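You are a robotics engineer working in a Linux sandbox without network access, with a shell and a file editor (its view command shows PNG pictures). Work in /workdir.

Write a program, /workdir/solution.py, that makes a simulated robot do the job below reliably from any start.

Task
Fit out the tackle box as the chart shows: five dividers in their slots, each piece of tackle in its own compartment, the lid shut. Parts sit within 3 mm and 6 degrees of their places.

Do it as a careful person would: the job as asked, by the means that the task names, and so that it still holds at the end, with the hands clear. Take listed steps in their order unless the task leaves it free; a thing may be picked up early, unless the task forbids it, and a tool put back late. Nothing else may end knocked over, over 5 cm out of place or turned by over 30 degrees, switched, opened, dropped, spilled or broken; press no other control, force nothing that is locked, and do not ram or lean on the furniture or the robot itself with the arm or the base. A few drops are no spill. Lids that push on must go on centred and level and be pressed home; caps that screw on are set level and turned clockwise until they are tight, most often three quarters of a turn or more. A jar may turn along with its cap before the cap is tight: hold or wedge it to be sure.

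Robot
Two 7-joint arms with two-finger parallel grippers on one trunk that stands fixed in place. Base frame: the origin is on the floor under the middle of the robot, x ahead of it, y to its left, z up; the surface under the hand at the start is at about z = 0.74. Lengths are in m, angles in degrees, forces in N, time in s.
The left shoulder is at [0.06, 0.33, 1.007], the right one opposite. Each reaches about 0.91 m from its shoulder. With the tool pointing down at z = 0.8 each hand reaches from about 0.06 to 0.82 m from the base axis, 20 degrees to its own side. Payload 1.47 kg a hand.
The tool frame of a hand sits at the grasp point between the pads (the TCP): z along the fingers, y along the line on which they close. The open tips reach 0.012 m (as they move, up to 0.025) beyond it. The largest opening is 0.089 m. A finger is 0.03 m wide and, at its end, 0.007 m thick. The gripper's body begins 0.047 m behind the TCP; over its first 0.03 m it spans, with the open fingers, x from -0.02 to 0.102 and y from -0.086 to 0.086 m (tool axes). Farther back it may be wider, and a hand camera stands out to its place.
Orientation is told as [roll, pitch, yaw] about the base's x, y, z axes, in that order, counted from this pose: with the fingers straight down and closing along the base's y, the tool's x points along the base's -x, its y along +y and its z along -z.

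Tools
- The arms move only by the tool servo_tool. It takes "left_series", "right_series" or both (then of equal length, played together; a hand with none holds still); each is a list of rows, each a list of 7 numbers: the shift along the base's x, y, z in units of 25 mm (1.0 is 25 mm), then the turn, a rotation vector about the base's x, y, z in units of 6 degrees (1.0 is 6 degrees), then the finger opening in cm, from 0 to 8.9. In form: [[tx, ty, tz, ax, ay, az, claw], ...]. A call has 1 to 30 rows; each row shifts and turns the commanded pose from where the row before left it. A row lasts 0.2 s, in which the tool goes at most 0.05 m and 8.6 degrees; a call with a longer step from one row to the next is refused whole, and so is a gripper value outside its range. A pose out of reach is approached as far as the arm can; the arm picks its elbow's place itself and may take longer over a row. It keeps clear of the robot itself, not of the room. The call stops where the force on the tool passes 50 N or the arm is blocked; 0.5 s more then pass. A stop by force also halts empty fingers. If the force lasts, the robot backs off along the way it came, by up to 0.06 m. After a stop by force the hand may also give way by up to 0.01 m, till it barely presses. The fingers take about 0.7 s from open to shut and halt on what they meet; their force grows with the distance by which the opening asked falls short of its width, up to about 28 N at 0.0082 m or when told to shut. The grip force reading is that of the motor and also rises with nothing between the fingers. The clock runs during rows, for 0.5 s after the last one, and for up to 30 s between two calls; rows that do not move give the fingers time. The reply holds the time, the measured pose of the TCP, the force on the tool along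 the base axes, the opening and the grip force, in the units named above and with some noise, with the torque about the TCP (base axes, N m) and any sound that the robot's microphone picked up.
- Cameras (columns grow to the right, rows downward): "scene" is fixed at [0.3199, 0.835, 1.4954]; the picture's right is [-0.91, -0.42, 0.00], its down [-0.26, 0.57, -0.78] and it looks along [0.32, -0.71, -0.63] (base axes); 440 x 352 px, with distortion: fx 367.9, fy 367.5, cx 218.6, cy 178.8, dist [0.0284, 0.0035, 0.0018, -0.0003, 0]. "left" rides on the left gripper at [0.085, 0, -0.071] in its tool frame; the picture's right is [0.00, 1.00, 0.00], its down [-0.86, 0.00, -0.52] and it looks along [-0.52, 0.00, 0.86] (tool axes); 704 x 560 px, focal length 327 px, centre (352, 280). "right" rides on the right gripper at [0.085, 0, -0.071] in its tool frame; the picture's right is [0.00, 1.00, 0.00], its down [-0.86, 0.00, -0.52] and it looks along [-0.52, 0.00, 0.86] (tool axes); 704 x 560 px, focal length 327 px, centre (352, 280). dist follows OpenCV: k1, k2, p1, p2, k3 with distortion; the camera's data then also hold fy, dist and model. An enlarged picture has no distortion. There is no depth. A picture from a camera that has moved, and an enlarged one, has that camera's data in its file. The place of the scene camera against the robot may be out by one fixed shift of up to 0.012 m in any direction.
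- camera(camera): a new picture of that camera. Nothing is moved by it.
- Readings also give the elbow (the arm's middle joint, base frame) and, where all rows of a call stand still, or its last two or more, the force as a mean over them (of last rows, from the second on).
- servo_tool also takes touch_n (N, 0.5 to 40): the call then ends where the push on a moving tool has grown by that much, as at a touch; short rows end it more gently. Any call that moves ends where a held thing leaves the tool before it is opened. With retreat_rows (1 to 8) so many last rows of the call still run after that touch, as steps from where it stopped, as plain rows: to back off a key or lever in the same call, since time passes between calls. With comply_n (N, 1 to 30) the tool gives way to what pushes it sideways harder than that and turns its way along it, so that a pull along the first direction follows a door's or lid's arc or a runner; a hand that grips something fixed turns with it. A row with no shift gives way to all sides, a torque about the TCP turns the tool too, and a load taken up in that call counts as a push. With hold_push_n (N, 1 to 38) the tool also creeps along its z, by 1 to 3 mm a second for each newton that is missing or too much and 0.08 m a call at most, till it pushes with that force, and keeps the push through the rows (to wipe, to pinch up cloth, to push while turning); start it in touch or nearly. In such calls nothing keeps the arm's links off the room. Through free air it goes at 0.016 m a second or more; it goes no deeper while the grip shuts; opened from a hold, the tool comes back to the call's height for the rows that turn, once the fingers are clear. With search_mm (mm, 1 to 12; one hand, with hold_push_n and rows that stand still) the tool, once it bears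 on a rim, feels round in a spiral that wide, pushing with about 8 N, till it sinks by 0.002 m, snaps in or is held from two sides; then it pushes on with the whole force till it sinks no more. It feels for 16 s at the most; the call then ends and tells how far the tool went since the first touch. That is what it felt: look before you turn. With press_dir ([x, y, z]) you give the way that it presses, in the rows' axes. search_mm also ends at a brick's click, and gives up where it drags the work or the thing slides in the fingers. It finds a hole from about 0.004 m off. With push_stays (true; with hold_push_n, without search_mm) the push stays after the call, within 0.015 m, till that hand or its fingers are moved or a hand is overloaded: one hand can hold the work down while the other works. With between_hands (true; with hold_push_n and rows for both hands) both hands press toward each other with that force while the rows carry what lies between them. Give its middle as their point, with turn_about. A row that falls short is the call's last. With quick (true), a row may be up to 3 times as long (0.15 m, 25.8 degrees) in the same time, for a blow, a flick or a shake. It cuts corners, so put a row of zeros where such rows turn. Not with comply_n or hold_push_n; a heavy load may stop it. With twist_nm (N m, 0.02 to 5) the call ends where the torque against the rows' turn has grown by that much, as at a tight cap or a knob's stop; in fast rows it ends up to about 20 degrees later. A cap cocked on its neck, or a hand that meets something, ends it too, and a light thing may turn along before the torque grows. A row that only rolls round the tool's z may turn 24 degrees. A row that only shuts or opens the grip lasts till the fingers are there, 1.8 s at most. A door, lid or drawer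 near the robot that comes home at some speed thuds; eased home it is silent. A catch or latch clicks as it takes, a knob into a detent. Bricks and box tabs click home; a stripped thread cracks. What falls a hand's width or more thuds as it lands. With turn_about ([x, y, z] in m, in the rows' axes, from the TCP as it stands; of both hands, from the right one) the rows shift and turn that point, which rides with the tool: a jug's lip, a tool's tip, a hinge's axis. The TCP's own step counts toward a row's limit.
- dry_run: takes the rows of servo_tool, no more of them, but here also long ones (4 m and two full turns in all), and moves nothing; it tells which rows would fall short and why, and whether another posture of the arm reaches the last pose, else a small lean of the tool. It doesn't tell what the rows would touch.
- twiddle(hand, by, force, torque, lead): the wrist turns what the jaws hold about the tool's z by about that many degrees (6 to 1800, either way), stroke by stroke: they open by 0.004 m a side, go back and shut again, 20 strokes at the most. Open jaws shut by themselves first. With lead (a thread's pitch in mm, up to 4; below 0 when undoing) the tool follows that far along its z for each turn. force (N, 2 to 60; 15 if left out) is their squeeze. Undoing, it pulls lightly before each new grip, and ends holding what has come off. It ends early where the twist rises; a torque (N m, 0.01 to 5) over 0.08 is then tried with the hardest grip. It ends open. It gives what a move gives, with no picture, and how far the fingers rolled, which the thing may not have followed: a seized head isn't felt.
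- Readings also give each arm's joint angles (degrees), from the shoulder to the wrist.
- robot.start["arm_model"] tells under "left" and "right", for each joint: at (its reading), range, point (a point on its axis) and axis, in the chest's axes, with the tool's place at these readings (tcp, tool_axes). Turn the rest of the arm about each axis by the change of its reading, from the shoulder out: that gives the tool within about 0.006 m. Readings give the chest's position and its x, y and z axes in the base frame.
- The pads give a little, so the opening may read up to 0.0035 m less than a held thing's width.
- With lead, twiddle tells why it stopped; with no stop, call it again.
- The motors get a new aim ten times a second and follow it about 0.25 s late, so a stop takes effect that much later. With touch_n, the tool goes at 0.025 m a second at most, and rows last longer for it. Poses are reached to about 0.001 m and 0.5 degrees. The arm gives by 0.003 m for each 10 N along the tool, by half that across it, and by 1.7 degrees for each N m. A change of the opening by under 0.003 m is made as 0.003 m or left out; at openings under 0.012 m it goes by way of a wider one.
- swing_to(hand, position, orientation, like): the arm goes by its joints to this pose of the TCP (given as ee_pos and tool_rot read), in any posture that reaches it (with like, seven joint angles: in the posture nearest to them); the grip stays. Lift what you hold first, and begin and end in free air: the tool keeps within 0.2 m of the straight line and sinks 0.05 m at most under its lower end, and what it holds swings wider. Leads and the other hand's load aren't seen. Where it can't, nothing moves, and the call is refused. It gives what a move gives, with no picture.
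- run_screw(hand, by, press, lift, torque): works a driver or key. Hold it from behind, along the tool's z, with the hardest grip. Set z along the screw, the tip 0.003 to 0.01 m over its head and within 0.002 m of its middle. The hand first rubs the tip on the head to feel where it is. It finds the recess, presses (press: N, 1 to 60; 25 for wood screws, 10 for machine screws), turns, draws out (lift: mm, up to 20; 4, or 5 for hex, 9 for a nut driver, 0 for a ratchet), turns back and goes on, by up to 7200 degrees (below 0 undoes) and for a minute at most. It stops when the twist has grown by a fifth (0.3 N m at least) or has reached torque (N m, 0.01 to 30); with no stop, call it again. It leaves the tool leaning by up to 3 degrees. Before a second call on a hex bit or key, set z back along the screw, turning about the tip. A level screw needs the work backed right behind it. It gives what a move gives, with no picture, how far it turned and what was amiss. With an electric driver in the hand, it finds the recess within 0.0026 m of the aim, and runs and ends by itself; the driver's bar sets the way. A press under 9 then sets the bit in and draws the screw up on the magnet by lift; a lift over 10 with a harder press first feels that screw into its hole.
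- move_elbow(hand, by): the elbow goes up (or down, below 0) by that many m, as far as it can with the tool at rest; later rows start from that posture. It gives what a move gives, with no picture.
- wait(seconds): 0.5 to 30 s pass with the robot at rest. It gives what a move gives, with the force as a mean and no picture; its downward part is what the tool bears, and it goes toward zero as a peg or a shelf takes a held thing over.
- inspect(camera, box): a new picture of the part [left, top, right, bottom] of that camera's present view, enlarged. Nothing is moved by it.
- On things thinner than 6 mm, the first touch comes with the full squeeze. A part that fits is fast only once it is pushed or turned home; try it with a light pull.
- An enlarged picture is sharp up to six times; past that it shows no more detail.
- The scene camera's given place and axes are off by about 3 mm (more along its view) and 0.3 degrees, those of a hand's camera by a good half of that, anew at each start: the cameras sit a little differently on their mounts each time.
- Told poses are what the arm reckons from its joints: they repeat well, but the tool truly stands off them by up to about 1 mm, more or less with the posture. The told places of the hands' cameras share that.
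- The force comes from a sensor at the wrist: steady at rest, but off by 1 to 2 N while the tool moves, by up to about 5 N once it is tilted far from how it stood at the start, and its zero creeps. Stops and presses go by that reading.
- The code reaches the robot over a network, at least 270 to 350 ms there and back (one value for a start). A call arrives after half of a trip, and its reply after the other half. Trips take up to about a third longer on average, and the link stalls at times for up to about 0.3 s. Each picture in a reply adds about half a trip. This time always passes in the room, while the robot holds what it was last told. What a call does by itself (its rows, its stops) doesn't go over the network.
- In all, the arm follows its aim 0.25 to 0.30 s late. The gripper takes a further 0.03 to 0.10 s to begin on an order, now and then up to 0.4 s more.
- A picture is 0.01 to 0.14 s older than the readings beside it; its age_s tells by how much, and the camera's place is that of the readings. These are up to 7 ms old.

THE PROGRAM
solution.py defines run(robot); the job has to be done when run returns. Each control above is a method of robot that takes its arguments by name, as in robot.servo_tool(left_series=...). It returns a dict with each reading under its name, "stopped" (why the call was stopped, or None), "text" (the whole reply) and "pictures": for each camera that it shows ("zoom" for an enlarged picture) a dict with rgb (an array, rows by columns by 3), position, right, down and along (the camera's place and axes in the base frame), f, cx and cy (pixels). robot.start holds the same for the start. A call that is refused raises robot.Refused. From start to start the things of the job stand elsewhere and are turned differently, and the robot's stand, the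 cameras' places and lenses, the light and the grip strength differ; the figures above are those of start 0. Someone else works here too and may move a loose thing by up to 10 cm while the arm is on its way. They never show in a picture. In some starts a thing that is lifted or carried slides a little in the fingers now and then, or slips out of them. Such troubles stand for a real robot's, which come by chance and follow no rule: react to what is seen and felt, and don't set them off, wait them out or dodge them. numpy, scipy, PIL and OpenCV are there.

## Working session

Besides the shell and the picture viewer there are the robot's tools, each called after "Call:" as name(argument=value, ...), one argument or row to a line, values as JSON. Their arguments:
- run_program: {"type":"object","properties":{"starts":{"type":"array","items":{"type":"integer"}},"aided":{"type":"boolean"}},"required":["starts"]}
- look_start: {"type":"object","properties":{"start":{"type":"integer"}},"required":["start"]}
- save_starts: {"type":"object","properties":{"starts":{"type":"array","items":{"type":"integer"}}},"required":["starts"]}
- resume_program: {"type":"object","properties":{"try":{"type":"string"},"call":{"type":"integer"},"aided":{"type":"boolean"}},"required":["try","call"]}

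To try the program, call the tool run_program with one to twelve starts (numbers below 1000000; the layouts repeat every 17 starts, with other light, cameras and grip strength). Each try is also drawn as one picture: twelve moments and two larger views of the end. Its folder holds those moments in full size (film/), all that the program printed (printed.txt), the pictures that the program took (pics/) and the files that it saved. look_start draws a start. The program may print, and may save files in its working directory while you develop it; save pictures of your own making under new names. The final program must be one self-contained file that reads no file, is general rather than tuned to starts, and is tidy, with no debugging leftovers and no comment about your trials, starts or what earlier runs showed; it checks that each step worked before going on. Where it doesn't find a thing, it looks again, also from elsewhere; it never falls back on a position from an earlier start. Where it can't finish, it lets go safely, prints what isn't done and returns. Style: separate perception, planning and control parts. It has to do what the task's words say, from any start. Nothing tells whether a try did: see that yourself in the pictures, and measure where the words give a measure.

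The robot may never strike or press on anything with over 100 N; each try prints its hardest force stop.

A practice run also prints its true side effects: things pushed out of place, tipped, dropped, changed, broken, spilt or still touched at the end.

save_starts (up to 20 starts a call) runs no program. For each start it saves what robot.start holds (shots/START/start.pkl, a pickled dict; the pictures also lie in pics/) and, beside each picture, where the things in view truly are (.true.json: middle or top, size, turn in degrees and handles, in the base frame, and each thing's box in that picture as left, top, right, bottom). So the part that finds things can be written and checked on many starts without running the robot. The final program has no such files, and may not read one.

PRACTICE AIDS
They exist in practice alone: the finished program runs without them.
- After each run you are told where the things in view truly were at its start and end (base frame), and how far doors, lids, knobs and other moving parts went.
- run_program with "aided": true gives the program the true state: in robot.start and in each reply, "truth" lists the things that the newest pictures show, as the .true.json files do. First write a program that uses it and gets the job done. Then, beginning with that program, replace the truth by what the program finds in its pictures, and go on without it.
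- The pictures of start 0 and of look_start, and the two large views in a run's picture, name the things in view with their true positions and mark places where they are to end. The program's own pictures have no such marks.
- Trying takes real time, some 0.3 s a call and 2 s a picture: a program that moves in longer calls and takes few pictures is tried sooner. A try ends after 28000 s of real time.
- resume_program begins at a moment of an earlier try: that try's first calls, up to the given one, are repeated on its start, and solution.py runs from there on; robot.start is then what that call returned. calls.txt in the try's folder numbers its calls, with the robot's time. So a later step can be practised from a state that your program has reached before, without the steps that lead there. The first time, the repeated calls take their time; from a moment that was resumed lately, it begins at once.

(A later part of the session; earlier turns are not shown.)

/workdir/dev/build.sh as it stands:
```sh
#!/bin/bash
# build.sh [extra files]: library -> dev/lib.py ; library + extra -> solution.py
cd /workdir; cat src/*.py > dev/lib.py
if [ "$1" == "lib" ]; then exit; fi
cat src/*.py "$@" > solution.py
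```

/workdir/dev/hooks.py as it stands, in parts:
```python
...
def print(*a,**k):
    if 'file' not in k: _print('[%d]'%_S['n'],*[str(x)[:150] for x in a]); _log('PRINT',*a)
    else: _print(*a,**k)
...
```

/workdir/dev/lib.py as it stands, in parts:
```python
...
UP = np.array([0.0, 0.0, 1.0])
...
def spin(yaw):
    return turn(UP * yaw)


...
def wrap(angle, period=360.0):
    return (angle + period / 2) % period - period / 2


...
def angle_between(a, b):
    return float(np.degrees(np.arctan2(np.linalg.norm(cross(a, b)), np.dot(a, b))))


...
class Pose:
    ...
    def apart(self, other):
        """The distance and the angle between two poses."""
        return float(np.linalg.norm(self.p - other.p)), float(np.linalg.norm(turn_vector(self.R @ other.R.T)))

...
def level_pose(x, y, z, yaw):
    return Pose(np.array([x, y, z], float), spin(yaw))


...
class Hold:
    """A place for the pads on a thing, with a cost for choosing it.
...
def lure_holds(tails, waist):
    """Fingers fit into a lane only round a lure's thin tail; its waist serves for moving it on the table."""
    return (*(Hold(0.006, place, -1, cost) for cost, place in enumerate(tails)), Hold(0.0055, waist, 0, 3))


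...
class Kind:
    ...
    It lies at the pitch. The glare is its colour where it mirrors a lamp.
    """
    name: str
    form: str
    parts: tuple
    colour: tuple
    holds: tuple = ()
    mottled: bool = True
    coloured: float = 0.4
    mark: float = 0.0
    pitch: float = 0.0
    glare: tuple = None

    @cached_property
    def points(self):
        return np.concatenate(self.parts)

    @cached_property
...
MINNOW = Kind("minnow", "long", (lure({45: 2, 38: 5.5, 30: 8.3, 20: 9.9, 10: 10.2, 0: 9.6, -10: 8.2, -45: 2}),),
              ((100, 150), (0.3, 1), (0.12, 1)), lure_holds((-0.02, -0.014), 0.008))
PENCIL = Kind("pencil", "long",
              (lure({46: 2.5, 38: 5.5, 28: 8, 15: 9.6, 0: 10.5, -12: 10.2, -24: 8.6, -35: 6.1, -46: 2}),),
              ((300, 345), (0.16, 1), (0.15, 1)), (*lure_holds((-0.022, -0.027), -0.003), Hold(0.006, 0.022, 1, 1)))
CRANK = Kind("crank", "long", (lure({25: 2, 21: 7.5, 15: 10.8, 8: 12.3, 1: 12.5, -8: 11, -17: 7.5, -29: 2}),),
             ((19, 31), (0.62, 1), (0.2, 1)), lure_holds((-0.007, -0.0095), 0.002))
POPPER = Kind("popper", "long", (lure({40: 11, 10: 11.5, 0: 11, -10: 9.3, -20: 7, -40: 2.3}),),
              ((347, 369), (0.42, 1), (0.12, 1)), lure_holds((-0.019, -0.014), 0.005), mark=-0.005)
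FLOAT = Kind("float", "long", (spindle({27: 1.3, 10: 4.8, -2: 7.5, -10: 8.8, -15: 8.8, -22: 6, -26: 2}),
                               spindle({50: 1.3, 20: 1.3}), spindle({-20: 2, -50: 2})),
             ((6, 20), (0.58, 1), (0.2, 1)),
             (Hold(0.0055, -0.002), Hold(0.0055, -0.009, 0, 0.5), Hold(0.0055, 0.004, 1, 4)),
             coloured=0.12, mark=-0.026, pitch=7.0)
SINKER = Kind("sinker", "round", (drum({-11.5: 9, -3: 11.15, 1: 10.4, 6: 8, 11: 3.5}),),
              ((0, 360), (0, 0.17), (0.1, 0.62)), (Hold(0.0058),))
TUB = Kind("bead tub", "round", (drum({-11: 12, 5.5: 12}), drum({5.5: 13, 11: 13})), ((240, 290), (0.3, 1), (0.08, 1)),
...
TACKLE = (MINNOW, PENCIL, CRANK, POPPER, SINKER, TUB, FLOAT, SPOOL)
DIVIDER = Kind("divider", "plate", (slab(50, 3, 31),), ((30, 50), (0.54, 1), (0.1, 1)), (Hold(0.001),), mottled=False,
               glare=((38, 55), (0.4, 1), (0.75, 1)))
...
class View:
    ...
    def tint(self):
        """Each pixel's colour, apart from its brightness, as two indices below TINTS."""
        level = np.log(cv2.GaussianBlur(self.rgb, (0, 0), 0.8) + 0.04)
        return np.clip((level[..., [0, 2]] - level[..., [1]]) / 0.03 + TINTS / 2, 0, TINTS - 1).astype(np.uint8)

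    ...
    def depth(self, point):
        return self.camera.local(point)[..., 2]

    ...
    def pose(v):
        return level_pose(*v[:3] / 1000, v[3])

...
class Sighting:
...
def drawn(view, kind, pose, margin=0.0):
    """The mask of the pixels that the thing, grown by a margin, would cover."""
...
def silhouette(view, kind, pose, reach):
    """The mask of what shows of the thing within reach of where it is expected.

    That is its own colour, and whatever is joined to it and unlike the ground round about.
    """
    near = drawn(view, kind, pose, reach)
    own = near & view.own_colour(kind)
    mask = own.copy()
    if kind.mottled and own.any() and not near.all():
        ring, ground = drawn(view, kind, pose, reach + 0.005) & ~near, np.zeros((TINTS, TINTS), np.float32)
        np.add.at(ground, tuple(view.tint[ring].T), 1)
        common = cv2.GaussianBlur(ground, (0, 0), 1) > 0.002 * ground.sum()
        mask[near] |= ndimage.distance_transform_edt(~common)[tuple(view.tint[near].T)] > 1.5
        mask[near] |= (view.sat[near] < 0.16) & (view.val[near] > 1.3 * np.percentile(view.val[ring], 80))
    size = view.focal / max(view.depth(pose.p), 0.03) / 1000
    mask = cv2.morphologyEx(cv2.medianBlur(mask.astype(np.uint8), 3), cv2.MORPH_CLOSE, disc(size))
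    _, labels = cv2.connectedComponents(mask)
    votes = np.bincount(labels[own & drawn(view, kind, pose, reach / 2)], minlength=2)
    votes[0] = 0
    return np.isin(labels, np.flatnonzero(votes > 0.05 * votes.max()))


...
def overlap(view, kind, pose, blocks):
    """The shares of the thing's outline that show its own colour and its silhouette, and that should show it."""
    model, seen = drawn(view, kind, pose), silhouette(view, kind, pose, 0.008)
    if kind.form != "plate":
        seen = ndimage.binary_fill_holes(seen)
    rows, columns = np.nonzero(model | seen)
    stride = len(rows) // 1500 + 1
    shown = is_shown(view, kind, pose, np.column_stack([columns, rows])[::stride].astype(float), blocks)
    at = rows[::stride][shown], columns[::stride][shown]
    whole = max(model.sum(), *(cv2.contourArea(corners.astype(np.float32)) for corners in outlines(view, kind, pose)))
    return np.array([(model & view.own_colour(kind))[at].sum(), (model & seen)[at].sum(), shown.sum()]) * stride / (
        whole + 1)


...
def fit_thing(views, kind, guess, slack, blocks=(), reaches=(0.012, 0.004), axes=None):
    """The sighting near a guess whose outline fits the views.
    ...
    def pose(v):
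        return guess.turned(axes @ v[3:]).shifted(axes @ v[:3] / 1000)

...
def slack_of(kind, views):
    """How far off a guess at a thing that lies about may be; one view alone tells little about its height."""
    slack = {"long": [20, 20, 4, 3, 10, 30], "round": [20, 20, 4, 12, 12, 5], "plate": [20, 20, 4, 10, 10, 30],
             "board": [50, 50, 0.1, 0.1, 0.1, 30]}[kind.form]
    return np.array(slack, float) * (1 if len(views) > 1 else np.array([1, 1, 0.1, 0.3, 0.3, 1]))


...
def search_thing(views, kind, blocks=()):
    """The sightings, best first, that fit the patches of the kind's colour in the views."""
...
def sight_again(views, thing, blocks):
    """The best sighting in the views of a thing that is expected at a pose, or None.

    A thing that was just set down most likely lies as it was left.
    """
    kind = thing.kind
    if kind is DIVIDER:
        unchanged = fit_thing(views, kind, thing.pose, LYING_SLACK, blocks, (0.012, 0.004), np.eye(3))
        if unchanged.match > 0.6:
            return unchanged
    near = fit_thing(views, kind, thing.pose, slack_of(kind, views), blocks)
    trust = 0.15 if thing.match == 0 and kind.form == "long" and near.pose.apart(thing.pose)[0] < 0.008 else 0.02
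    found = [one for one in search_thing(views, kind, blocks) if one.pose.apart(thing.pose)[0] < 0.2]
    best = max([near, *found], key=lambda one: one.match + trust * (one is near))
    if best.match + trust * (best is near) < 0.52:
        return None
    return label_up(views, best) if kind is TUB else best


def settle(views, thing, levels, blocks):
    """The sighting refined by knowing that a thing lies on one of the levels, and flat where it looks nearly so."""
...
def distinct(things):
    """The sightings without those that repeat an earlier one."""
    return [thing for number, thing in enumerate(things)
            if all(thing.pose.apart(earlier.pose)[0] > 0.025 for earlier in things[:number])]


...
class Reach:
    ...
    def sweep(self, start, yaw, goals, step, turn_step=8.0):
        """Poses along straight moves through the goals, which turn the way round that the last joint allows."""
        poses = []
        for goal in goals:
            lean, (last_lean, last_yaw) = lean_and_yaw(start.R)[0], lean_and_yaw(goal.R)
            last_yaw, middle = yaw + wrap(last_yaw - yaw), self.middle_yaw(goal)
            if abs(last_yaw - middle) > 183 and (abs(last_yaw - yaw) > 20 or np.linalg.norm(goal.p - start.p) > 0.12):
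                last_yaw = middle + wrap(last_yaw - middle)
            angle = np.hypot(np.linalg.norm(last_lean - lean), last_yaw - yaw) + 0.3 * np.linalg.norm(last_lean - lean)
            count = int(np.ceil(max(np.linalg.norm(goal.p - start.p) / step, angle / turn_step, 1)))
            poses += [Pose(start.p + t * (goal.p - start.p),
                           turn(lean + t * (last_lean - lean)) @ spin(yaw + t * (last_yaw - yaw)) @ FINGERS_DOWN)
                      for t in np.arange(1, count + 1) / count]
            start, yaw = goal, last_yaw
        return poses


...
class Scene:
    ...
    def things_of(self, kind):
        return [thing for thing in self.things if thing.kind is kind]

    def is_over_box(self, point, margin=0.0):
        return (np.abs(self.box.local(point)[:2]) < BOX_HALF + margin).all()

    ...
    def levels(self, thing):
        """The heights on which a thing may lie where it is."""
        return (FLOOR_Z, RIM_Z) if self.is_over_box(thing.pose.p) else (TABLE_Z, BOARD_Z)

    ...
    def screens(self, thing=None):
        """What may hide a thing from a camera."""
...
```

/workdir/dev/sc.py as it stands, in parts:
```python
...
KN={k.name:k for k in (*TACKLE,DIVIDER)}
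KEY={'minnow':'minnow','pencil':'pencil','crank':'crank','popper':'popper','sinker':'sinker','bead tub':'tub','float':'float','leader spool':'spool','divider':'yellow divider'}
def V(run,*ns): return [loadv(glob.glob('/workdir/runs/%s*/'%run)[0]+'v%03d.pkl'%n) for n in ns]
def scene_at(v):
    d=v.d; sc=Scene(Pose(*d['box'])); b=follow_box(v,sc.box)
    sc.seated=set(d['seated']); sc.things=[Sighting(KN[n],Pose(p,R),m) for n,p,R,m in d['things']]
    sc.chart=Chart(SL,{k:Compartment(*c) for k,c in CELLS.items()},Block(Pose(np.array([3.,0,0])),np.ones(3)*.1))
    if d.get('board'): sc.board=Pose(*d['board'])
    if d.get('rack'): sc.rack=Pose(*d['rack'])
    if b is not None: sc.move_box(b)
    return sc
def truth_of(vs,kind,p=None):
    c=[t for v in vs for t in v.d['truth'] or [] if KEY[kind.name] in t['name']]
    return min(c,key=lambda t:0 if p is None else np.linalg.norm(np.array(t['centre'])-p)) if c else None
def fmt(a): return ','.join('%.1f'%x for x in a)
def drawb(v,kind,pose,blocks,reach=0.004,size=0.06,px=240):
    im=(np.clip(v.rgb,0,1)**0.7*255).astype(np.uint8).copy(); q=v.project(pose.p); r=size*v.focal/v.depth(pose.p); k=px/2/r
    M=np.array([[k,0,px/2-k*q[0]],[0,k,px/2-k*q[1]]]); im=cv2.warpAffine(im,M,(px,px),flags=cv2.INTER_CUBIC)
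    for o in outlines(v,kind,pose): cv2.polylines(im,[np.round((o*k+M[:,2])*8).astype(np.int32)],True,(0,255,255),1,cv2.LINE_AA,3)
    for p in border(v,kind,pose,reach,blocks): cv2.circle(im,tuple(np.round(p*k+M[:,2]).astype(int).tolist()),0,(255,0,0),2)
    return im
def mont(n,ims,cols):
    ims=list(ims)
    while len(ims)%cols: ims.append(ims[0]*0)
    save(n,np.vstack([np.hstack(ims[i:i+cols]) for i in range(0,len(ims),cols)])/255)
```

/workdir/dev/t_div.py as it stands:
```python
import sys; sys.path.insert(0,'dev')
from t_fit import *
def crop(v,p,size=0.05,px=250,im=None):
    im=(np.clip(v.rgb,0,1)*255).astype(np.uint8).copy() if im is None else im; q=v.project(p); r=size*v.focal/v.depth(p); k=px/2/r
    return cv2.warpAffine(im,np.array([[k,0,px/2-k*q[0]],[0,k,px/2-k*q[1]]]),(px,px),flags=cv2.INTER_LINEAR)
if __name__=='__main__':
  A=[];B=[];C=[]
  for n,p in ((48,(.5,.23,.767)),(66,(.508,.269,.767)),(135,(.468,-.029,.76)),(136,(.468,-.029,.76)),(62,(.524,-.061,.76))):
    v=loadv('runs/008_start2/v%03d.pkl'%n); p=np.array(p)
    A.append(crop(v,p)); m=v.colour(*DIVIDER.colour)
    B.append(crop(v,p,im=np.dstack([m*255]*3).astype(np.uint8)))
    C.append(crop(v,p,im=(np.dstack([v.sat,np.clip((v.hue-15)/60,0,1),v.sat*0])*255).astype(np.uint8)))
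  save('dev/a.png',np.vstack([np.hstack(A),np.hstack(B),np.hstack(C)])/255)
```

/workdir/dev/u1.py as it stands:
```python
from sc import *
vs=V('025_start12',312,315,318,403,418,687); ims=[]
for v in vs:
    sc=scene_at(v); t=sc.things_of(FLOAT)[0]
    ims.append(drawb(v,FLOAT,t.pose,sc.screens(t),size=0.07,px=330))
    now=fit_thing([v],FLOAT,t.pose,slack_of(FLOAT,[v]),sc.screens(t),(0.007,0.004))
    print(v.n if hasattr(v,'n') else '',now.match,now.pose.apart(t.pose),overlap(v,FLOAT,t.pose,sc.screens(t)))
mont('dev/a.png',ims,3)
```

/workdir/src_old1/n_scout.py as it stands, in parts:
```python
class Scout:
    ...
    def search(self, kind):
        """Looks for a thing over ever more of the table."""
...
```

Call:
run_program(
  starts=[2],
  aided=true,
)

```text
start 2: the program ran to its end; ended at 184 s after 101 calls; force stops 2, the hardest at 50 N; side effects: none; picture: runs/028_start2/film.png
truly, at the start (base frame, m): tackle box middle [0.518, 0.013, 0.758], turned -85.0 degrees; yellow divider middle [0.523, 0.347, 0.767], turned -101.0 degrees; yellow divider middle [0.515, 0.308, 0.767], turned -101.0 degrees; yellow divider middle [0.508, 0.269, 0.767], turned -101.0 degrees; yellow divider middle [0.5, 0.23, 0.767], turned -101.0 degrees; yellow divider middle [0.492, 0.19, 0.767], turned -101.0 degrees; green minnow lure middle [0.434, -0.44, 0.748], turned 11.0 degrees; pink pencil lure middle [0.49, -0.235, 0.76], turned -90.0 degrees; orange crank lure middle [0.48, -0.354, 0.76], turned -90.0 degrees; red popper lure middle [0.379, -0.087, 0.748], turned -86.0 degrees; bell sinker middle [0.533, -0.355, 0.763], turned -90.0 degrees; purple bead tub middle [0.43, -0.183, 0.763], turned -149.0 degrees; white float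 middle [0.671, -0.182, 0.748], turned 26.0 degrees; blue leader spool middle [0.598, -0.442, 0.748], turned -54.0 degrees; tackle box lid middle [0.652, 0.025, 0.847], turned to 125.0 degrees (shut 0.0, open 125.0); divider board middle [0.508, 0.269, 0.75], turned -101.0 degrees
truly, at the end (base frame, m): tackle box middle [0.518, 0.013, 0.758], turned -85.0 degrees; yellow divider middle [0.523, 0.347, 0.767], turned -101.0 degrees; yellow divider middle [0.515, 0.308, 0.767], turned -101.0 degrees; yellow divider middle [0.508, 0.269, 0.767], turned -101.0 degrees; yellow divider middle [0.5, 0.23, 0.767], turned -101.0 degrees; yellow divider middle [0.492, 0.19, 0.767], turned -101.0 degrees; pink pencil lure middle [0.406, -0.224, 0.761], turned -91.0 degrees; orange crank lure middle [0.4, -0.342, 0.752], turned -88.0 degrees; red popper lure middle [0.401, -0.463, 0.748], turned -91.0 degrees; bell sinker middle [0.534, -0.347, 0.763], turned -87.0 degrees; purple bead tub middle [0.428, -0.183, 0.763], turned -146.0 degrees; white float middle [0.671, -0.182, 0.748], turned 28.0 degrees; blue leader spool middle [0.598, -0.442, 0.748], turned -54.0 degrees; tackle board middle [0.516, -0.281, 0.75], turned -88.0 degrees; divider board middle [0.508, 0.269, 0.75], turned -101.0 degrees; chart middle [0.752, 0.372, 0.873], turned -91.0 degrees
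truly, parts that move: tackle box lid turns from 0 (shut) to 125 (open) degrees: 125 at the start, 125 to 125 on the way, 125 at the end
[('tackle box', [0.518, 0.013, 0.758]), ('yellow divider', [0.523, 0.347, 0.767]), ('yellow divider', [0.515, 0.308, 0.767]), ('yellow divider', [0.508, 0.269, 0.767]), ('yellow divider', [0.5, 0.23, 0.767]), ('yellow divider', [0.492, 0.19, 0.767]), ('green minnow lure', [0.434, -0.44, 0.748]), ('pink pencil lure', [0.49, -0.235, 0.76]), ('orange crank lure', [0.48, -0.354, 0.76]), ('red popper lure', [0.379, -0.087, 0.748]), ('bell sinker', [0.533, -0.355, 0.763]), ('purple bead tub', [0.43, -0.183, 0.763]), ('white float', [0.671, -0.182, 0.748]), ('blue leader spool', [0.598, -0.442, 0.748]), ('tackle board', [0.515, -0.285, 0.75]), ('tackle box lid', [0.652, 0.025, 0.847])]
minnow 133 [51, 53]
pencil 137 [66, 68]
crank 67 [81, 83]
e following exception:

Traceback (most recent call last):
  File "solution.py", line 2628, in run
    _main(job)
    ~~~~~^^^^^
  File "solution.py", line 2659, in _main
    h.move(tool_pose(p.p+[0,0,.1],yaw)); ns.append(h.look().n)
    ~~~~~~^^^^^^^^^^^^^^^^^^^^^^^^^^^^^
  File "solution.py", line 1818, in move
    return self.play(poses, [self.asked_gap if gap is None else gap] * len(poses), **options)
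           ~~~~~~~~~^^^^^^^^^^^^^^^^^^^^^^^^^^^^^^^^^^^^^^^^^^^^^^^^^^^^^^^^^^^^^^^^^^^^^^^^^
  File "solution.py", line 1811, in play
    reply = self.rig.call("servo_tool", **{f"{self.side}_series": rows}, **options)
  File "solution.py", line 2545, in _c
    r=_call(self,control,**a)
  File "solution.py", line 1741, in call
    raise Setback(f"{control} was refused: {refusal}") from refusal
<run_path>.Setback: servo_tool was refused: row 1 steps farther than a row can; nothing moved

[101] Not done: the dividers; the tackle; the lid.
calls 101 t 183.9 real 65
```

```bash
cd /workdir; cat runs/028_start2/log.txt | cut -c1-200; tail -5 runs/028_start2/calls.txt | cut -c1-400
```

```text
[17 32s]   reply ['stops so far: 1, the hardest at 50 N', 'stopped in row 5 (right hand): the force on the tool passed its limit at 50 N (the readi
[18 33s]   reply ['stops so far: 1, the hardest at 50 N']
[19 35s]   reply ['stops so far: 1, the hardest at 50 N']
[20 36s]   reply ['stops so far: 1, the hardest at 50 N']
[22 39s]   reply ['stops so far: 1, the hardest at 50 N']
[23 41s]   reply ['stops so far: 1, the hardest at 50 N']
[24 42s]   reply ['stops so far: 1, the hardest at 50 N']
[25 44s]   reply ['stops so far: 1, the hardest at 50 N']
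[26 47s]   reply ['stops so far: 2, the hardest at 50 N', 'stopped in row 5 (right hand): the force on the tool passed its limit at 50 N (the readi
[27 48s]   reply ['stops so far: 2, the hardest at 50 N']
[28 49s]   reply ['stops so far: 2, the hardest at 50 N']
[29 51s]   reply ['stops so far: 2, the hardest at 50 N']
[31 54s]   reply ['stops so far: 2, the hardest at 50 N']
[32 56s]   reply ['stops so far: 2, the hardest at 50 N']
[33 57s]   reply ['stops so far: 2, the hardest at 50 N']
[34 59s]   reply ['stops so far: 2, the hardest at 50 N']
[35 62s]   reply ['stops so far: 2, the hardest at 50 N']
[36 64s]   reply ['stops so far: 2, the hardest at 50 N']
[37 65s]   reply ['stops so far: 2, the hardest at 50 N']
[38 67s]   reply ['stops so far: 2, the hardest at 50 N']
[39 68s]   reply ['stops so far: 2, the hardest at 50 N']
[41 71s]   reply ['stops so far: 2, the hardest at 50 N']
[42 73s]   reply ['stops so far: 2, the hardest at 50 N']
[43 75s]   reply ['stops so far: 2, the hardest at 50 N']
[44 77s]   reply ['stops so far: 2, the hardest at 50 N']
[45 80s]   reply ['stops so far: 2, the hardest at 50 N']
[46 81s]   reply ['stops so far: 2, the hardest at 50 N']
[47 83s]   reply ['stops so far: 2, the hardest at 50 N']
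[48 86s]   reply ['stops so far: 2, the hardest at 50 N']
[50 87s]   reply ['stops so far: 2, the hardest at 50 N']
[52 91s]   reply ['stops so far: 2, the hardest at 50 N']
[54 95s]   reply ['stops so far: 2, the hardest at 50 N']
[56 97s]   reply ['stops so far: 2, the hardest at 50 N']
[57 99s]   reply ['stops so far: 2, the hardest at 50 N']
[58 101s]   reply ['stops so far: 2, the hardest at 50 N']
[59 103s]   reply ['stops so far: 2, the hardest at 50 N']
[60 106s]   reply ['stops so far: 2, the hardest at 50 N']
[61 108s]   reply ['stops so far: 2, the hardest at 50 N']
[62 110s]   reply ['stops so far: 2, the hardest at 50 N']
[63 112s]   reply ['stops so far: 2, the hardest at 50 N']
[65 114s]   reply ['stops so far: 2, the hardest at 50 N']
[67 118s]   reply ['stops so far: 2, the hardest at 50 N']
[69 121s]   reply ['stops so far: 2, the hardest at 50 N']
[71 124s]   reply ['stops so far: 2, the hardest at 50 N']
[72 126s]   reply ['stops so far: 2, the hardest at 50 N']
[73 127s]   reply ['stops so far: 2, the hardest at 50 N']
[74 129s]   reply ['stops so far: 2, the hardest at 50 N']
[75 133s]   reply ['stops so far: 2, the hardest at 50 N']
[76 135s]   reply ['stops so far: 2, the hardest at 50 N']
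[77 136s]   reply ["right hand out of reach, approached as far as the arm can: row 3 (row 3: the arm would meet the robot's body; short by 0.014 m a
[78 139s]   reply ['stops so far: 2, the hardest at 50 N']
[80 140s]   reply ['stops so far: 2, the hardest at 50 N']
[82 144s]   reply ['stops so far: 2, the hardest at 50 N']
[84 148s]   reply ['stops so far: 2, the hardest at 50 N']
[86 151s]   reply ['stops so far: 2, the hardest at 50 N']
[87 153s]   reply ['stops so far: 2, the hardest at 50 N']
[88 154s]   reply ['stops so far: 2, the hardest at 50 N']
[89 156s]   reply ['stops so far: 2, the hardest at 50 N']
[90 159s]   reply ['stops so far: 2, the hardest at 50 N']
[91 161s]   reply ['stops so far: 2, the hardest at 50 N']
[92 162s]   reply ["right hand out of reach, approached as far as the arm can: row 4 (row 4: the arm would meet the robot's body; short by 0.005 m a
[93 165s]   reply ['stops so far: 2, the hardest at 50 N']
[95 167s]   reply ['stops so far: 2, the hardest at 50 N']
[97 173s]   reply ['right hand out of reach, approached as far as the arm can: row 24 (row 24: joint 6, 7 at its end (1 is at the shoulder); short b
[99 176s]   reply ['stops so far: 2, the hardest at 50 N']
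[100 183s]   reply ['stops so far: 2, the hardest at 50 N']
[101 184s]   reply ['stops so far: 2, the hardest at 50 N']
[101 184s] PRINT Not done: the dividers; the tackle; the lid.
96 166.9 s camera
97 172.8 s servo_tool
98 175.8 s servo_tool
99 182.8 s servo_tool
100 183.9 s servo_tool
```

```bash
cd /workdir; cat > dev/u5.py <<'E'
from sc import *
ims=[]
def go(run,kind,ns):
    vs=V(run,*ns); t=truth_of(vs,kind)
    P=level_pose(*t['centre'],t['yaw']+180); bl=[]
    s=fit_thing(vs,kind,P,slack_of(kind,vs),bl)
    print(kind.name,ns,t['tilt'],'m%.2f'%s.match,fmt((s.pose.p-P.p)*1000),[overlap(v,kind,s.pose,bl).round(2) for v in vs])
    for v in vs: ims.append(drawb(v,kind,s.pose,bl,size=0.07,px=280))
def loadv2(p):
    pass
import t_div
go('028',MINNOW,(51,53)); go('028',PENCIL,(66,68)); go('028',CRANK,(81,83)); go('028',POPPER,(51,66))
mont('dev/a.png',ims,4)
E
python3 dev/u5.py
```

```text
minnow (51, 53) 133 m0.87 0.7,2.5,1.4 [array([0.45, 0.93, 1.04]), array([0.7 , 0.99, 1.08])]
pencil (66, 68) 137 m0.81 0.6,1.7,0.3 [array([0.87, 0.99, 1.19]), array([0.88, 0.97, 1.17])]
crank (81, 83) 67 m0.57 0.8,0.7,-1.6 [array([0.28, 0.41, 1.08]), array([0.64, 0.89, 1.11])]
popper (51, 66) 0 m0.75 2.3,-3.7,-0.4 [array([0., 0., 0.]), array([0.32, 0.95, 1.01])]
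```

View /workdir/dev/a.png

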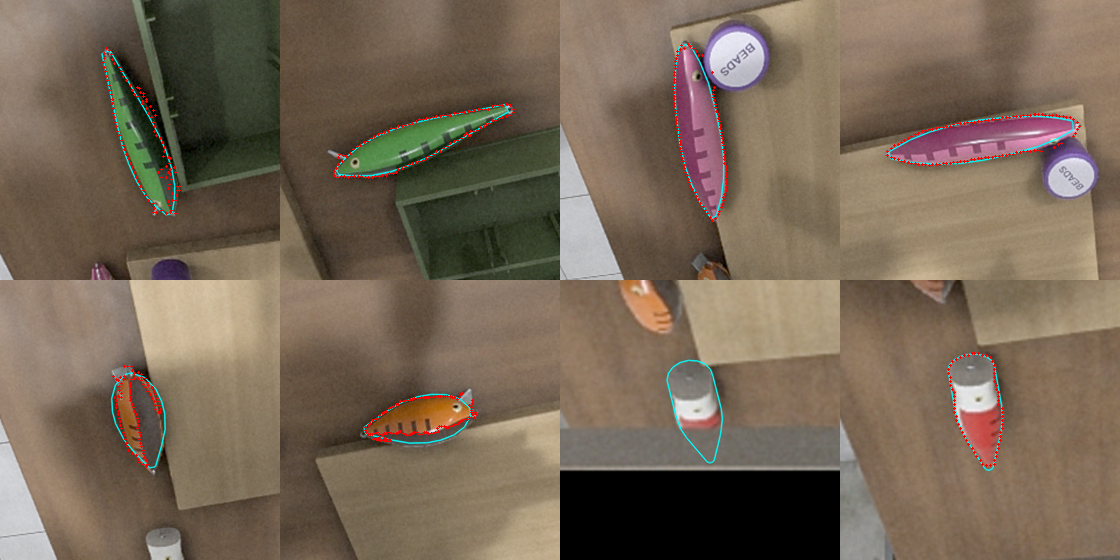

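```bash
cd /workdir; nproc; cat > dev/reg.py <<'E'
import os; os.environ['OMP_NUM_THREADS']='1'; os.environ['OPENBLAS_NUM_THREADS']='1'
from sc import *
import re, multiprocessing as mp, pickle
cv2.setNumThreads(1)
def err(kind,pose,t):
    d=(pose.p-t['centre'])*1000
    y=0 if kind.form=='round' else wrap(pose.yaw-t['yaw']-(90 if kind is DIVIDER else 180),180 if kind is DIVIDER else 360)
    return d,y
def one(a):
    run,name,ns=a; kind=KN[name]; vs=V(run,*ns)
    if not vs[0].d['truth']: return None
    sc=scene_at(vs[-1]); c=sc.things_of(kind)
    if not c: return None
    th=min(c,key=lambda t:np.linalg.norm(t.pose.p-vs[-1].d['tool'][0])); t=truth_of(vs,kind,th.pose.p)
    s=sight_again(vs,th,sc.screens(th))
    if s is None or t is None: return (run,name,ns,0,np.zeros(3),0,t and t['tilt'])
    s=settle(vs,s,sc.levels(s),sc.screens(th)); d,y=err(kind,s.pose,t)
    return (run,name,ns,s.match,d,y,t['tilt'])
def fp(a):
    run,ns,name=a; kind=KN[name]; vs=V(run,*ns); sc=scene_at(vs[-1]); t=truth_of(vs,kind)
    r=search_thing(vs,kind,sc.screens())
    good=[x.match for x in r if t and np.linalg.norm(x.pose.p-t['centre'])<0.012]; bad=[x.match for x in r if not t or np.linalg.norm(x.pose.p-t['centre'])>0.025]
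    return name,max(good,default=0),max(bad,default=0),run,ns[-1]
if __name__=='__main__':
    runs=sys.argv[2:] or ['025_start4','025_start12','025_start13','025_start15']; jobs=[]; sv=[]
    for run in runs:
        have=sorted(int(f[1:-4]) for f in os.listdir('/workdir/runs/'+run) if f.endswith('.pkl') and f[0]=='v'); seen=set()
        for l in open('/workdir/runs/%s/log.txt'%run):
            m=re.search(r'inspect True (.*?) m\d.*\[(\d+), (\d+)\]',l)
            if m and m[1]!='divider' and sum(j[:2]==(run,m[1]) for j in jobs)<3: jobs.append((run,m[1],(int(m[2]),int(m[3]))))
            m=re.search(r'\[(\d+) .*survey right False',l)
            if m and sum(j[0]==run for j in sv)<16: sv+=[(run,[n for n in have if n<=int(m[1])][-5:],k.name) for k in TACKLE]
    with mp.Pool(os.cpu_count()) as p:
        if 'i' in sys.argv[1]:
            R=[r for r in p.map(one,jobs) if r]
            for k in TACKLE:
                q=[r for r in R if r[1]==k.name]
                print(k.name,len(q),'m',' '.join('%.2f'%r[3] for r in q),'| xy',' '.join('%.0f'%np.linalg.norm(r[4][:2]) for r in q),'| y',' '.join('%.0f'%r[5] for r in q) if k.form=='long' else '')
        if 's' in sys.argv[1]:
            R=p.map(fp,sv)
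            for k in TACKLE:
                q=[r for r in R if r[0]==k.name]; print(k.name,'true',' '.join('%.2f'%r[1] for r in q),'| false',' '.join('%.2f'%r[2] for r in q))
E
dev/build.sh lib; time python3 dev/reg.py is
```

```text
2
minnow 9 m 0.81 0.80 0.84 0.81 0.88 0.87 0.58 0.86 0.75 | xy 1 2 1 2 1 2 4 1 3 | y 0 1 0 1 0 0 -1 0 1
pencil 8 m 0.87 0.79 0.87 0.78 0.88 0.80 0.88 0.85 | xy 2 1 1 1 0 0 1 3 | y 0 -0 0 -1 -0 -0 0 -1
crank 9 m 0.86 0.76 0.86 0.83 0.85 0.89 0.78 0.86 0.71 | xy 1 2 2 1 2 2 3 1 1 | y 1 0 1 1 0 0 -1 0 -1
popper 9 m 0.89 0.73 0.89 0.81 0.90 0.71 0.85 0.90 0.83 | xy 1 4 1 3 1 3 1 2 2 | y -0 -0 -0 1 0 -1 1 0 -1
sinker 9 m 0.82 0.80 0.89 0.77 0.86 0.68 0.81 0.60 0.69 | xy 1 0 0 1 1 3 1 6 1 | y 
bead tub 11 m 0.88 0.89 0.85 0.87 0.87 0.87 0.91 0.90 0.77 0.88 0.78 | xy 0 0 3 0 0 0 0 0 1 1 3 | y 
float 10 m 0.84 0.69 0.63 0.38 0.57 0.83 0.70 0.81 0.83 0.66 | xy 0 4 1 1 1 1 5 1 1 4 | y -0 1 1 0 1 0 2 1 0 2
leader spool 8 m 0.92 0.85 0.87 0.88 0.91 0.83 0.90 0.85 | xy 0 2 1 1 1 1 0 2 | y 
minnow true 0.89 0.83 0.89 0.86 0.88 0.63 0.87 | false 0.00 0.00 0.00 0.00 0.00 0.00 0.00
pencil true 0.89 0.87 0.91 0.88 0.91 0.91 0.88 | false 0.00 0.00 0.00 0.00 0.00 0.00 0.00
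crank true 0.18 0.60 0.89 0.89 0.90 0.89 0.89 | false 0.00 0.00 0.00 0.00 0.00 0.00 0.00
popper true 0.88 0.87 0.91 0.84 0.87 0.88 0.86 | false 0.00 0.00 0.00 0.00 0.00 0.00 0.00
sinker true 0.75 0.75 0.78 0.90 0.81 0.82 0.75 | false 0.49 0.48 0.50 0.56 0.31 0.35 0.72
bead tub true 0.87 0.86 0.86 0.85 0.90 0.90 0.86 | false 0.00 0.00 0.00 0.00 0.00 0.00 0.00
float true 0.86 0.86 0.60 0.77 0.78 0.79 0.76 | false 0.64 0.66 0.25 0.00 0.00 0.39 0.00
leader spool true 0.90 0.90 0.89 0.89 0.91 0.91 0.93 | false 0.00 0.00 0.00 0.00 0.00 0.00 0.00
real	1m54.905s
user	3m35.352s
sys	0m1.043s
```

```bash
cd /workdir; grep "survey right" runs/025_start4/log.txt runs/025_start15/log.txt | cut -c1-170; cat > dev/u6.py <<'E'
from sc import *
import os
ims=[]
def go(run,n,kind,k=2):
    have=sorted(int(f[1:-4]) for f in os.listdir('/workdir/runs/'+run) if f.endswith('.pkl') and f[0]=='v')
    vs=V(run,*[m for m in have if m<=n][-5:]); sc=scene_at(vs[-1]); t=truth_of(vs,kind)
    r=search_thing(vs,kind,sc.screens()); r=distinct(r)
    for s in r[:k]:
        print(run,kind.name,'%.2f'%s.match,fmt(s.pose.p*1000),t['centre'],[overlap(v,kind,s.pose,sc.screens()).round(2).tolist() for v in s.views])
        row=[drawb(v,kind,s.pose,sc.screens(),size=0.05,px=200) for v in vs]; ims.extend(row)
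go('025_start4',38,CRANK,1); go('025_start15',39,SINKER); go('025_start4',38,FLOAT)
mont('dev/a.png',ims,5)
E
python3 dev/u6.py
```

```text
runs/025_start4/log.txt:[38 74s] survey right False min 0.89 pen 0.89 pop 0.88 sin 0.75 bea 0.87 flo 0.86 lea 0.90 board 516,-235,746 rack 496,318,746
runs/025_start4/log.txt:[374 703s] survey right False cra 0.60 board 516,-235,746 rack 496,318,746
runs/025_start15/log.txt:[39 86s] survey right False min 0.87 pen 0.88 cra 0.89 pop 0.86 sin 0.75 bea 0.86 flo 0.76 lea 0.93 board 616,-335,746 rack 617,220,746
025_start4 crank 0.18 479.8,-303.6,760.5 [0.48, -0.304, 0.76] [[0.04, 0.9, 1.01], [0.02, 0.95, 1.09], [0.01, 0.02, 0.03], [0.16, 0.94, 1.03]]
025_start15 sinker 0.75 633.8,-404.8,763.4 [0.633, -0.405, 0.763] [[0.5, 0.66, 1.01], [0.55, 0.71, 1.0], [0.56, 0.86, 1.0], [0.56, 0.74, 1.01], [0.69, 0.87, 1.01]]
025_start15 sinker 0.72 746.0,-392.7,752.7 [0.633, -0.405, 0.763] [[0.3, 0.84, 1.16], [0.3, 0.88, 1.07], [0.78, 0.92, 1.25], [0.18, 0.87, 1.2], [0.19, 0.88, 1.2]]
025_start4 float 0.86 589.1,-191.9,760.3 [0.589, -0.193, 0.76] [[0.1, 0.95, 1.12], [0.14, 0.91, 1.06], [0.23, 0.98, 1.11], [0.07, 0.98, 1.11], [0.16, 0.99, 1.11]]
025_start4 float 0.64 366.0,-102.8,749.0 [0.589, -0.193, 0.76] [[0.01, 0.8, 1.32], [0.17, 0.67, 0.85]]
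```

View /workdir/dev/a.png

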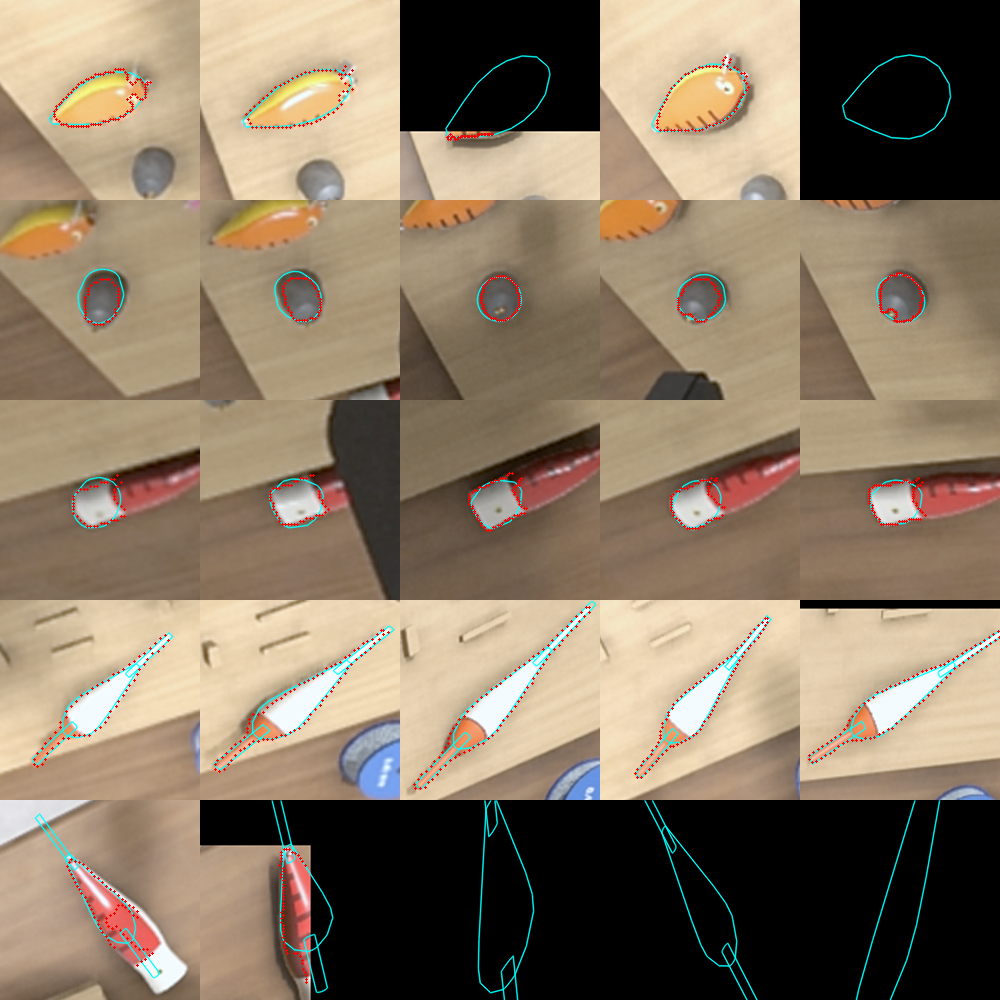

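```bash
cd /workdir; cat > dev/u7.py <<'E'
from sc import *
import os
for run in ['025_start4','025_start12','025_start13','025_start15','019_start5']:
    have=sorted(int(f[1:-4]) for f in os.listdir('/workdir/runs/'+run) if f.endswith('.pkl') and f[0]=='v')
    for kind in (CRANK,DIVIDER,FLOAT):
        H=[]
        for v in V(run,*[m for m in have if m<=40]):
            for t in v.d['truth'] or []:
                if KEY[kind.name] in t['name']:
                    P=level_pose(*t['centre'],t['yaw']+(90 if kind is DIVIDER else 180))
                    if v.depth(P.p)>0.05:
                        m=drawn(v,kind,P)&(v.sat>0.5)&(v.val>0.9); H.append(np.column_stack([v.hue[m],v.sat[m],v.val[m]]))
        H=np.concatenate(H)
        if len(H)>20: print(run,kind.name,len(H),[np.percentile(H[:,i],[2,25,50,75,98]).round(2 if i else 0).tolist() for i in range(3)])
E
python3 dev/u7.py
python3 - <<'E'
import sys; sys.path.insert(0,'/workdir/dev'); from ed import *
sub('dev/reg.py',"return (run,name,ns,s.match,d,y,t['tilt'])","return (run,name,ns,s.match,d,y,t['tilt'],d@spin(s.pose.yaw)[:,0],sc.is_over_box(s.pose.p))")
sub('dev/reg.py',"np.zeros(3),0,t and t['tilt'])","np.zeros(3),0,t and t['tilt'],0,0)")
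sub('dev/reg.py',"'| y',' '.join('%.0f'%r[5] for r in q) if k.form=='long' else '')","'| along',' '.join('%.1f%s'%(r[7],'b'*int(r[8])) for r in q) if k.form=='long' else '')")
E
```

```text
025_start4 crank 1726 [[29.0, 33.0, 34.0, 35.0, 56.0], [0.51, 0.6, 0.62, 0.66, 0.71], [0.9, 0.92, 0.93, 0.94, 0.94]]
025_start4 divider 1002 [[41.0, 42.0, 45.0, 48.0, 52.0], [0.52, 0.6, 0.64, 0.72, 0.79], [0.9, 0.91, 0.93, 0.94, 0.95]]
025_start4 float 562 [[16.0, 17.0, 18.0, 19.0, 22.0], [0.51, 0.66, 0.73, 0.76, 0.82], [0.9, 0.91, 0.93, 0.94, 0.94]]
025_start12 crank 1747 [[25.0, 27.0, 27.0, 30.0, 47.0], [0.54, 0.71, 0.75, 0.77, 0.82], [0.9, 0.93, 0.95, 0.96, 0.97]]
025_start12 divider 252 [[39.0, 40.0, 41.0, 41.0, 42.0], [0.65, 0.68, 0.71, 0.73, 0.76], [0.9, 0.91, 0.92, 0.93, 0.95]]
025_start12 float 55 [[16.0, 17.0, 18.0, 18.0, 19.0], [0.69, 0.78, 0.84, 0.87, 0.89], [0.9, 0.92, 0.93, 0.95, 0.96]]
025_start13 crank 406 [[23.0, 25.0, 26.0, 26.0, 41.0], [0.51, 0.64, 0.74, 0.78, 0.84], [0.9, 0.9, 0.91, 0.91, 0.93]]
025_start13 divider 126 [[42.0, 42.0, 42.0, 42.0, 43.0], [0.76, 0.83, 0.84, 0.85, 0.86], [0.9, 0.9, 0.91, 0.92, 0.92]]
019_start5 crank 2722 [[24.0, 29.0, 31.0, 34.0, 51.0], [0.52, 0.6, 0.65, 0.69, 0.77], [0.91, 0.97, 1.0, 1.01, 1.01]]
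019_start5 divider 174 [[42.0, 43.0, 44.0, 45.0, 46.0], [0.53, 0.57, 0.59, 0.61, 0.65], [0.9, 0.9, 0.91, 0.91, 0.94]]
019_start5 float 962 [[15.0, 17.0, 17.0, 18.0, 20.0], [0.52, 0.61, 0.69, 0.74, 0.79], [0.91, 0.95, 0.99, 1.01, 1.01]]
```

```bash
cd /workdir; python3 - <<'E'
import sys; sys.path.insert(0,'/workdir/dev'); from ed import *
B,E_,J,K,L,M,N,P,Q=['src/'+x+'.py' for x in 'b_models e_things j_plan k_scene l_moves m_control n_scout p_handle q_job'.split()]
sub(B,"    coloured: float = 0.4\n","    coloured: float = 0.3\n")
sub(B,"((19, 31), (0.62, 1), (0.2, 1)), lure_holds((-0.007, -0.0095), 0.002))",
      "((19, 31), (0.62, 1), (0.2, 1)), lure_holds((-0.007, -0.0095), 0.002),\n             glare=((22, 38), (0.54, 1), (0.88, 1)))")
sub(B,"((0, 360), (0, 0.17), (0.1, 0.62)), (Hold(0.0058),))","((0, 360), (0, 0.17), (0.1, 0.62)), (Hold(0.0058),), coloured=0.4)")
sub(E_,"""    That is its own colour, and whatever is joined to it and unlike the ground round about.
""","""    That is its own colour, and whatever is joined to it and unlike the ground round about. The white floor beyond the
    table's edge doesn't count as ground.
""")
sub(E_,"""        np.add.at(ground, tuple(view.tint[ring].T), 1)
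""","""        ring &= (view.sat > 0.16) | (view.val <= 1.4 * np.median(view.val[ring]))
        np.add.at(ground, tuple(view.tint[ring].T), 1)
""")
sub(E_,"""    if kind.form != "plate":
        seen = ndimage.binary_fill_holes(seen)
""","""    if kind.form == "long" and seen.any():  # A lure's dark back looks like shade.
        seen |= model & (view.val < 0.5 * np.median(view.val[seen]))
    if kind.form != "plate":
        seen = ndimage.binary_fill_holes(seen)
""")
sub(E_,"""trust = 0.15 if thing.match == 0 and kind.form == "long" and near.pose.apart(thing.pose)[0] < 0.008 else 0.02""",
"""trust = 0.15 if thing.match == 0 and kind is not DIVIDER and near.pose.apart(thing.pose)[0] < 0.006 else 0.02""")
sub(J,"""            angle = np.hypot(np.linalg.norm(last_lean - lean), last_yaw - yaw) + 0.3 * np.linalg.norm(last_lean - lean)
""","""            angle = np.linalg.norm(last_lean - lean) + abs(last_yaw - yaw)
""")
E
dev/build.sh lib; python3 dev/u1.py; python3 dev/u5.py; python3 dev/reg.py is
```

```text
 0.42420068575447645 (0.0034962128991924716, 1.698998556302298) [0.15808171 0.69271758 1.09058615]
 0.7969409825934699 (0.000631379392375614, 0.40846276237802503) [0.31871227 0.9915493  1.17826962]
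 0.820250734131466 (0.0011150472759827272, 1.8467355482090813) [0.12489451 0.92320675 1.16877637]
 0.8293907223632586 (0.0020837797919806855, 1.968920585621896) [0.13303965 0.97268722 1.13744493]
 0.8160620499478695 (0.0013062222214942718, 1.5139910175098723) [0.11810682 0.90838037 1.19062093]
 0.7923634804332829 (0.0019295612349040402, 2.961788568458882) [0.11438327 0.90482288 1.24029023]
minnow (51, 53) 133 m0.89 0.7,2.5,1.4 [array([0.45, 0.96, 1.04]), array([0.7 , 1.  , 1.08])]
pencil (66, 68) 137 m0.81 0.6,1.9,0.3 [array([0.87, 0.99, 1.19]), array([0.88, 0.97, 1.17])]
crank (81, 83) 67 m0.68 0.8,0.7,-1.6 [array([0.28, 0.65, 1.08]), array([0.64, 0.9 , 1.11])]
popper (51, 66) 0 m0.89 2.3,-3.7,-0.4 [array([0., 0., 0.]), array([0.32, 0.97, 1.01])]
minnow 9 m 0.83 0.74 0.87 0.85 0.89 0.88 0.77 0.88 0.82 | xy 1 1 1 2 1 2 3 1 3 | along -0.3 -1.2b -0.4 -0.4b -1.2 -1.8 -3.2b -0.6 -0.2b
pencil 8 m 0.87 0.80 0.88 0.79 0.88 0.83 0.88 0.87 | xy 2 1 1 0 0 0 1 3 | along 1.2 0.8b -1.1 0.3b -0.3 -0.0b -0.2 2.6b
crank 9 m 0.90 0.80 0.89 0.85 0.90 0.91 0.80 0.87 0.78 | xy 1 2 2 1 2 2 3 1 1 | along 1.3 0.4b 1.8 -0.7b 1.7 -0.2 -0.5 0.7 0.9b
popper 9 m 0.91 0.81 0.92 0.84 0.93 0.83 0.87 0.91 0.92 | xy 1 0 1 4 1 0 1 2 2 | along -0.3 -0.5b -0.9 -3.1b -0.7 0.3b 0.5 -1.5 -1.7b
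sinker 9 m 0.82 0.80 0.89 0.77 0.86 0.63 0.81 0.60 0.69 | xy 1 0 0 1 1 5 1 6 1 | along 
bead tub 11 m 0.88 0.89 0.84 0.87 0.87 0.87 0.91 0.90 0.77 0.88 0.78 | xy 0 0 3 0 0 0 0 0 1 1 3 | along 
float 10 m 0.84 0.77 0.73 0.72 0.74 0.83 0.77 0.81 0.84 0.79 | xy 0 3 13 13 13 1 5 1 1 5 | along -0.4 -2.8b 13.1 12.6 12.2 0.2 -4.5b 0.7 0.8 -4.1b
leader spool 8 m 0.92 0.85 0.87 0.88 0.91 0.83 0.90 0.85 | xy 0 2 1 1 1 1 0 2 | along 
minnow true 0.89 0.86 0.89 0.90 0.89 0.85 0.88 | false 0.00 0.44 0.00 0.00 0.00 0.00 0.00
pencil true 0.89 0.88 0.91 0.89 0.91 0.91 0.88 | false 0.00 0.53 0.00 0.00 0.00 0.00 0.00
crank true 0.87 0.86 0.90 0.91 0.90 0.89 0.89 | false 0.00 0.00 0.00 0.00 0.00 0.00 0.00
popper true 0.89 0.89 0.92 0.90 0.88 0.88 0.87 | false 0.00 0.00 0.00 0.00 0.00 0.00 0.00
sinker true 0.75 0.75 0.78 0.90 0.81 0.82 0.75 | false 0.46 0.46 0.50 0.56 0.31 0.35 0.72
bead tub true 0.87 0.86 0.86 0.85 0.90 0.90 0.86 | false 0.00 0.00 0.00 0.00 0.00 0.00 0.00
float true 0.86 0.86 0.74 0.77 0.78 0.79 0.77 | false 0.61 0.62 0.26 0.00 0.00 0.26 0.00
leader spool true 0.90 0.90 0.89 0.89 0.91 0.91 0.93 | false 0.00 0.00 0.00 0.00 0.00 0.00 0.00
```

```bash
cd /workdir; python3 - <<'E'
import sys; sys.path.insert(0,'/workdir/dev'); from ed import *
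E_='src/e_things.py'
sub(E_,"""    That is its own colour, and whatever is joined to it and unlike the ground round about. The white floor beyond the
    table's edge doesn't count as ground.
""","""    That is its own colour, and whatever is joined to it and unlike the ground round about.
""")
sub(E_,"""        ring &= (view.sat > 0.16) | (view.val <= 1.4 * np.median(view.val[ring]))
""","")
sub(E_,"""    if kind.form == "long" and seen.any():  # A lure's dark back looks like shade.
        seen |= model & (view.val < 0.5 * np.median(view.val[seen]))
""","""    if kind.form == "long" and seen.any():  # A dark back looks like shade, a white body like the floor.
        level = np.median(view.val[seen])
        seen |= model & ((view.val < 0.5 * level) | ((view.sat < 0.16) & (view.val > max(0.9 * level, 0.45))))
""")
E
dev/build.sh lib; python3 dev/u1.py; cat > dev/u8.py <<'E'
from reg import *
ims=[]
for run,name in (('025_start12','float'),('025_start13','float'),('025_start15','float'),('025_start12','popper'),('025_start15','pencil'),('025_start15','sinker'),('025_start13','sinker')):
    for l in open('/workdir/runs/%s/log.txt'%run):
        m=re.search(r'inspect True %s m\d.*OFF.*\[(\d+), (\d+)\]'%name,l)
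        if m:
            kind=KN[name]; vs=V(run,int(m[1]),int(m[2])); sc=scene_at(vs[-1]); th=sc.things_of(kind)[0]; t=truth_of(vs,kind)
            s=settle(vs,sight_again(vs,th,sc.screens(th)),sc.levels(th),sc.screens(th))
            print(run,name,'%.2f'%s.match,fmt((s.pose.p-t['centre'])*1000),'%.0f'%angle_between(s.pose.R[:,2],UP),t['tilt'])
            ims+=[drawb(v,kind,s.pose,sc.screens(th),size=0.07 if kind.form=='long' else .03,px=300) for v in vs]; break
mont('dev/a.png',ims,4)
E
python3 dev/u8.py
```

```text
 0.7218058269415847 (0.0034370687906722314, 1.6764796045054526) [0.15719361 0.80639432 1.05150977]
 0.819979634492738 (0.0006087025507361726, 0.41419984895261097) [0.31871227 0.97303823 1.14285714]
 0.7671130952380952 (0.00010203459007889919, 1.8193708072125447) [0.13080169 0.8464135  1.05738397]
 0.6791046965296722 (0.0034187230863913527, 3.198565872484636) [0.1339207  0.9339207  1.04933921]
 0.8203363914373089 (0.00044570692918528815, 1.6319908397921061) [0.11810682 0.8423795  1.06035606]
 0.7057025561115939 (0.005891671855704164, 1.3915123408379517) [0.10926163 0.81775501 1.06103286]
025_start12 float 0.78 0.0,-2.2,-1.0 7 19
025_start13 float 0.78 -2.8,-4.1,-1.0 7 114
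025_start15 float 0.77 -3.1,-2.9,-1.0 7 19
025_start12 popper 0.90 -1.9,-2.7,-0.5 0 0
025_start15 pencil 0.87 2.3,1.9,-0.5 0 0
025_start15 sinker 0.60 -4.6,3.7,-0.2 87 0
025_start13 sinker 0.63 -2.2,4.1,-0.0 0 0
```

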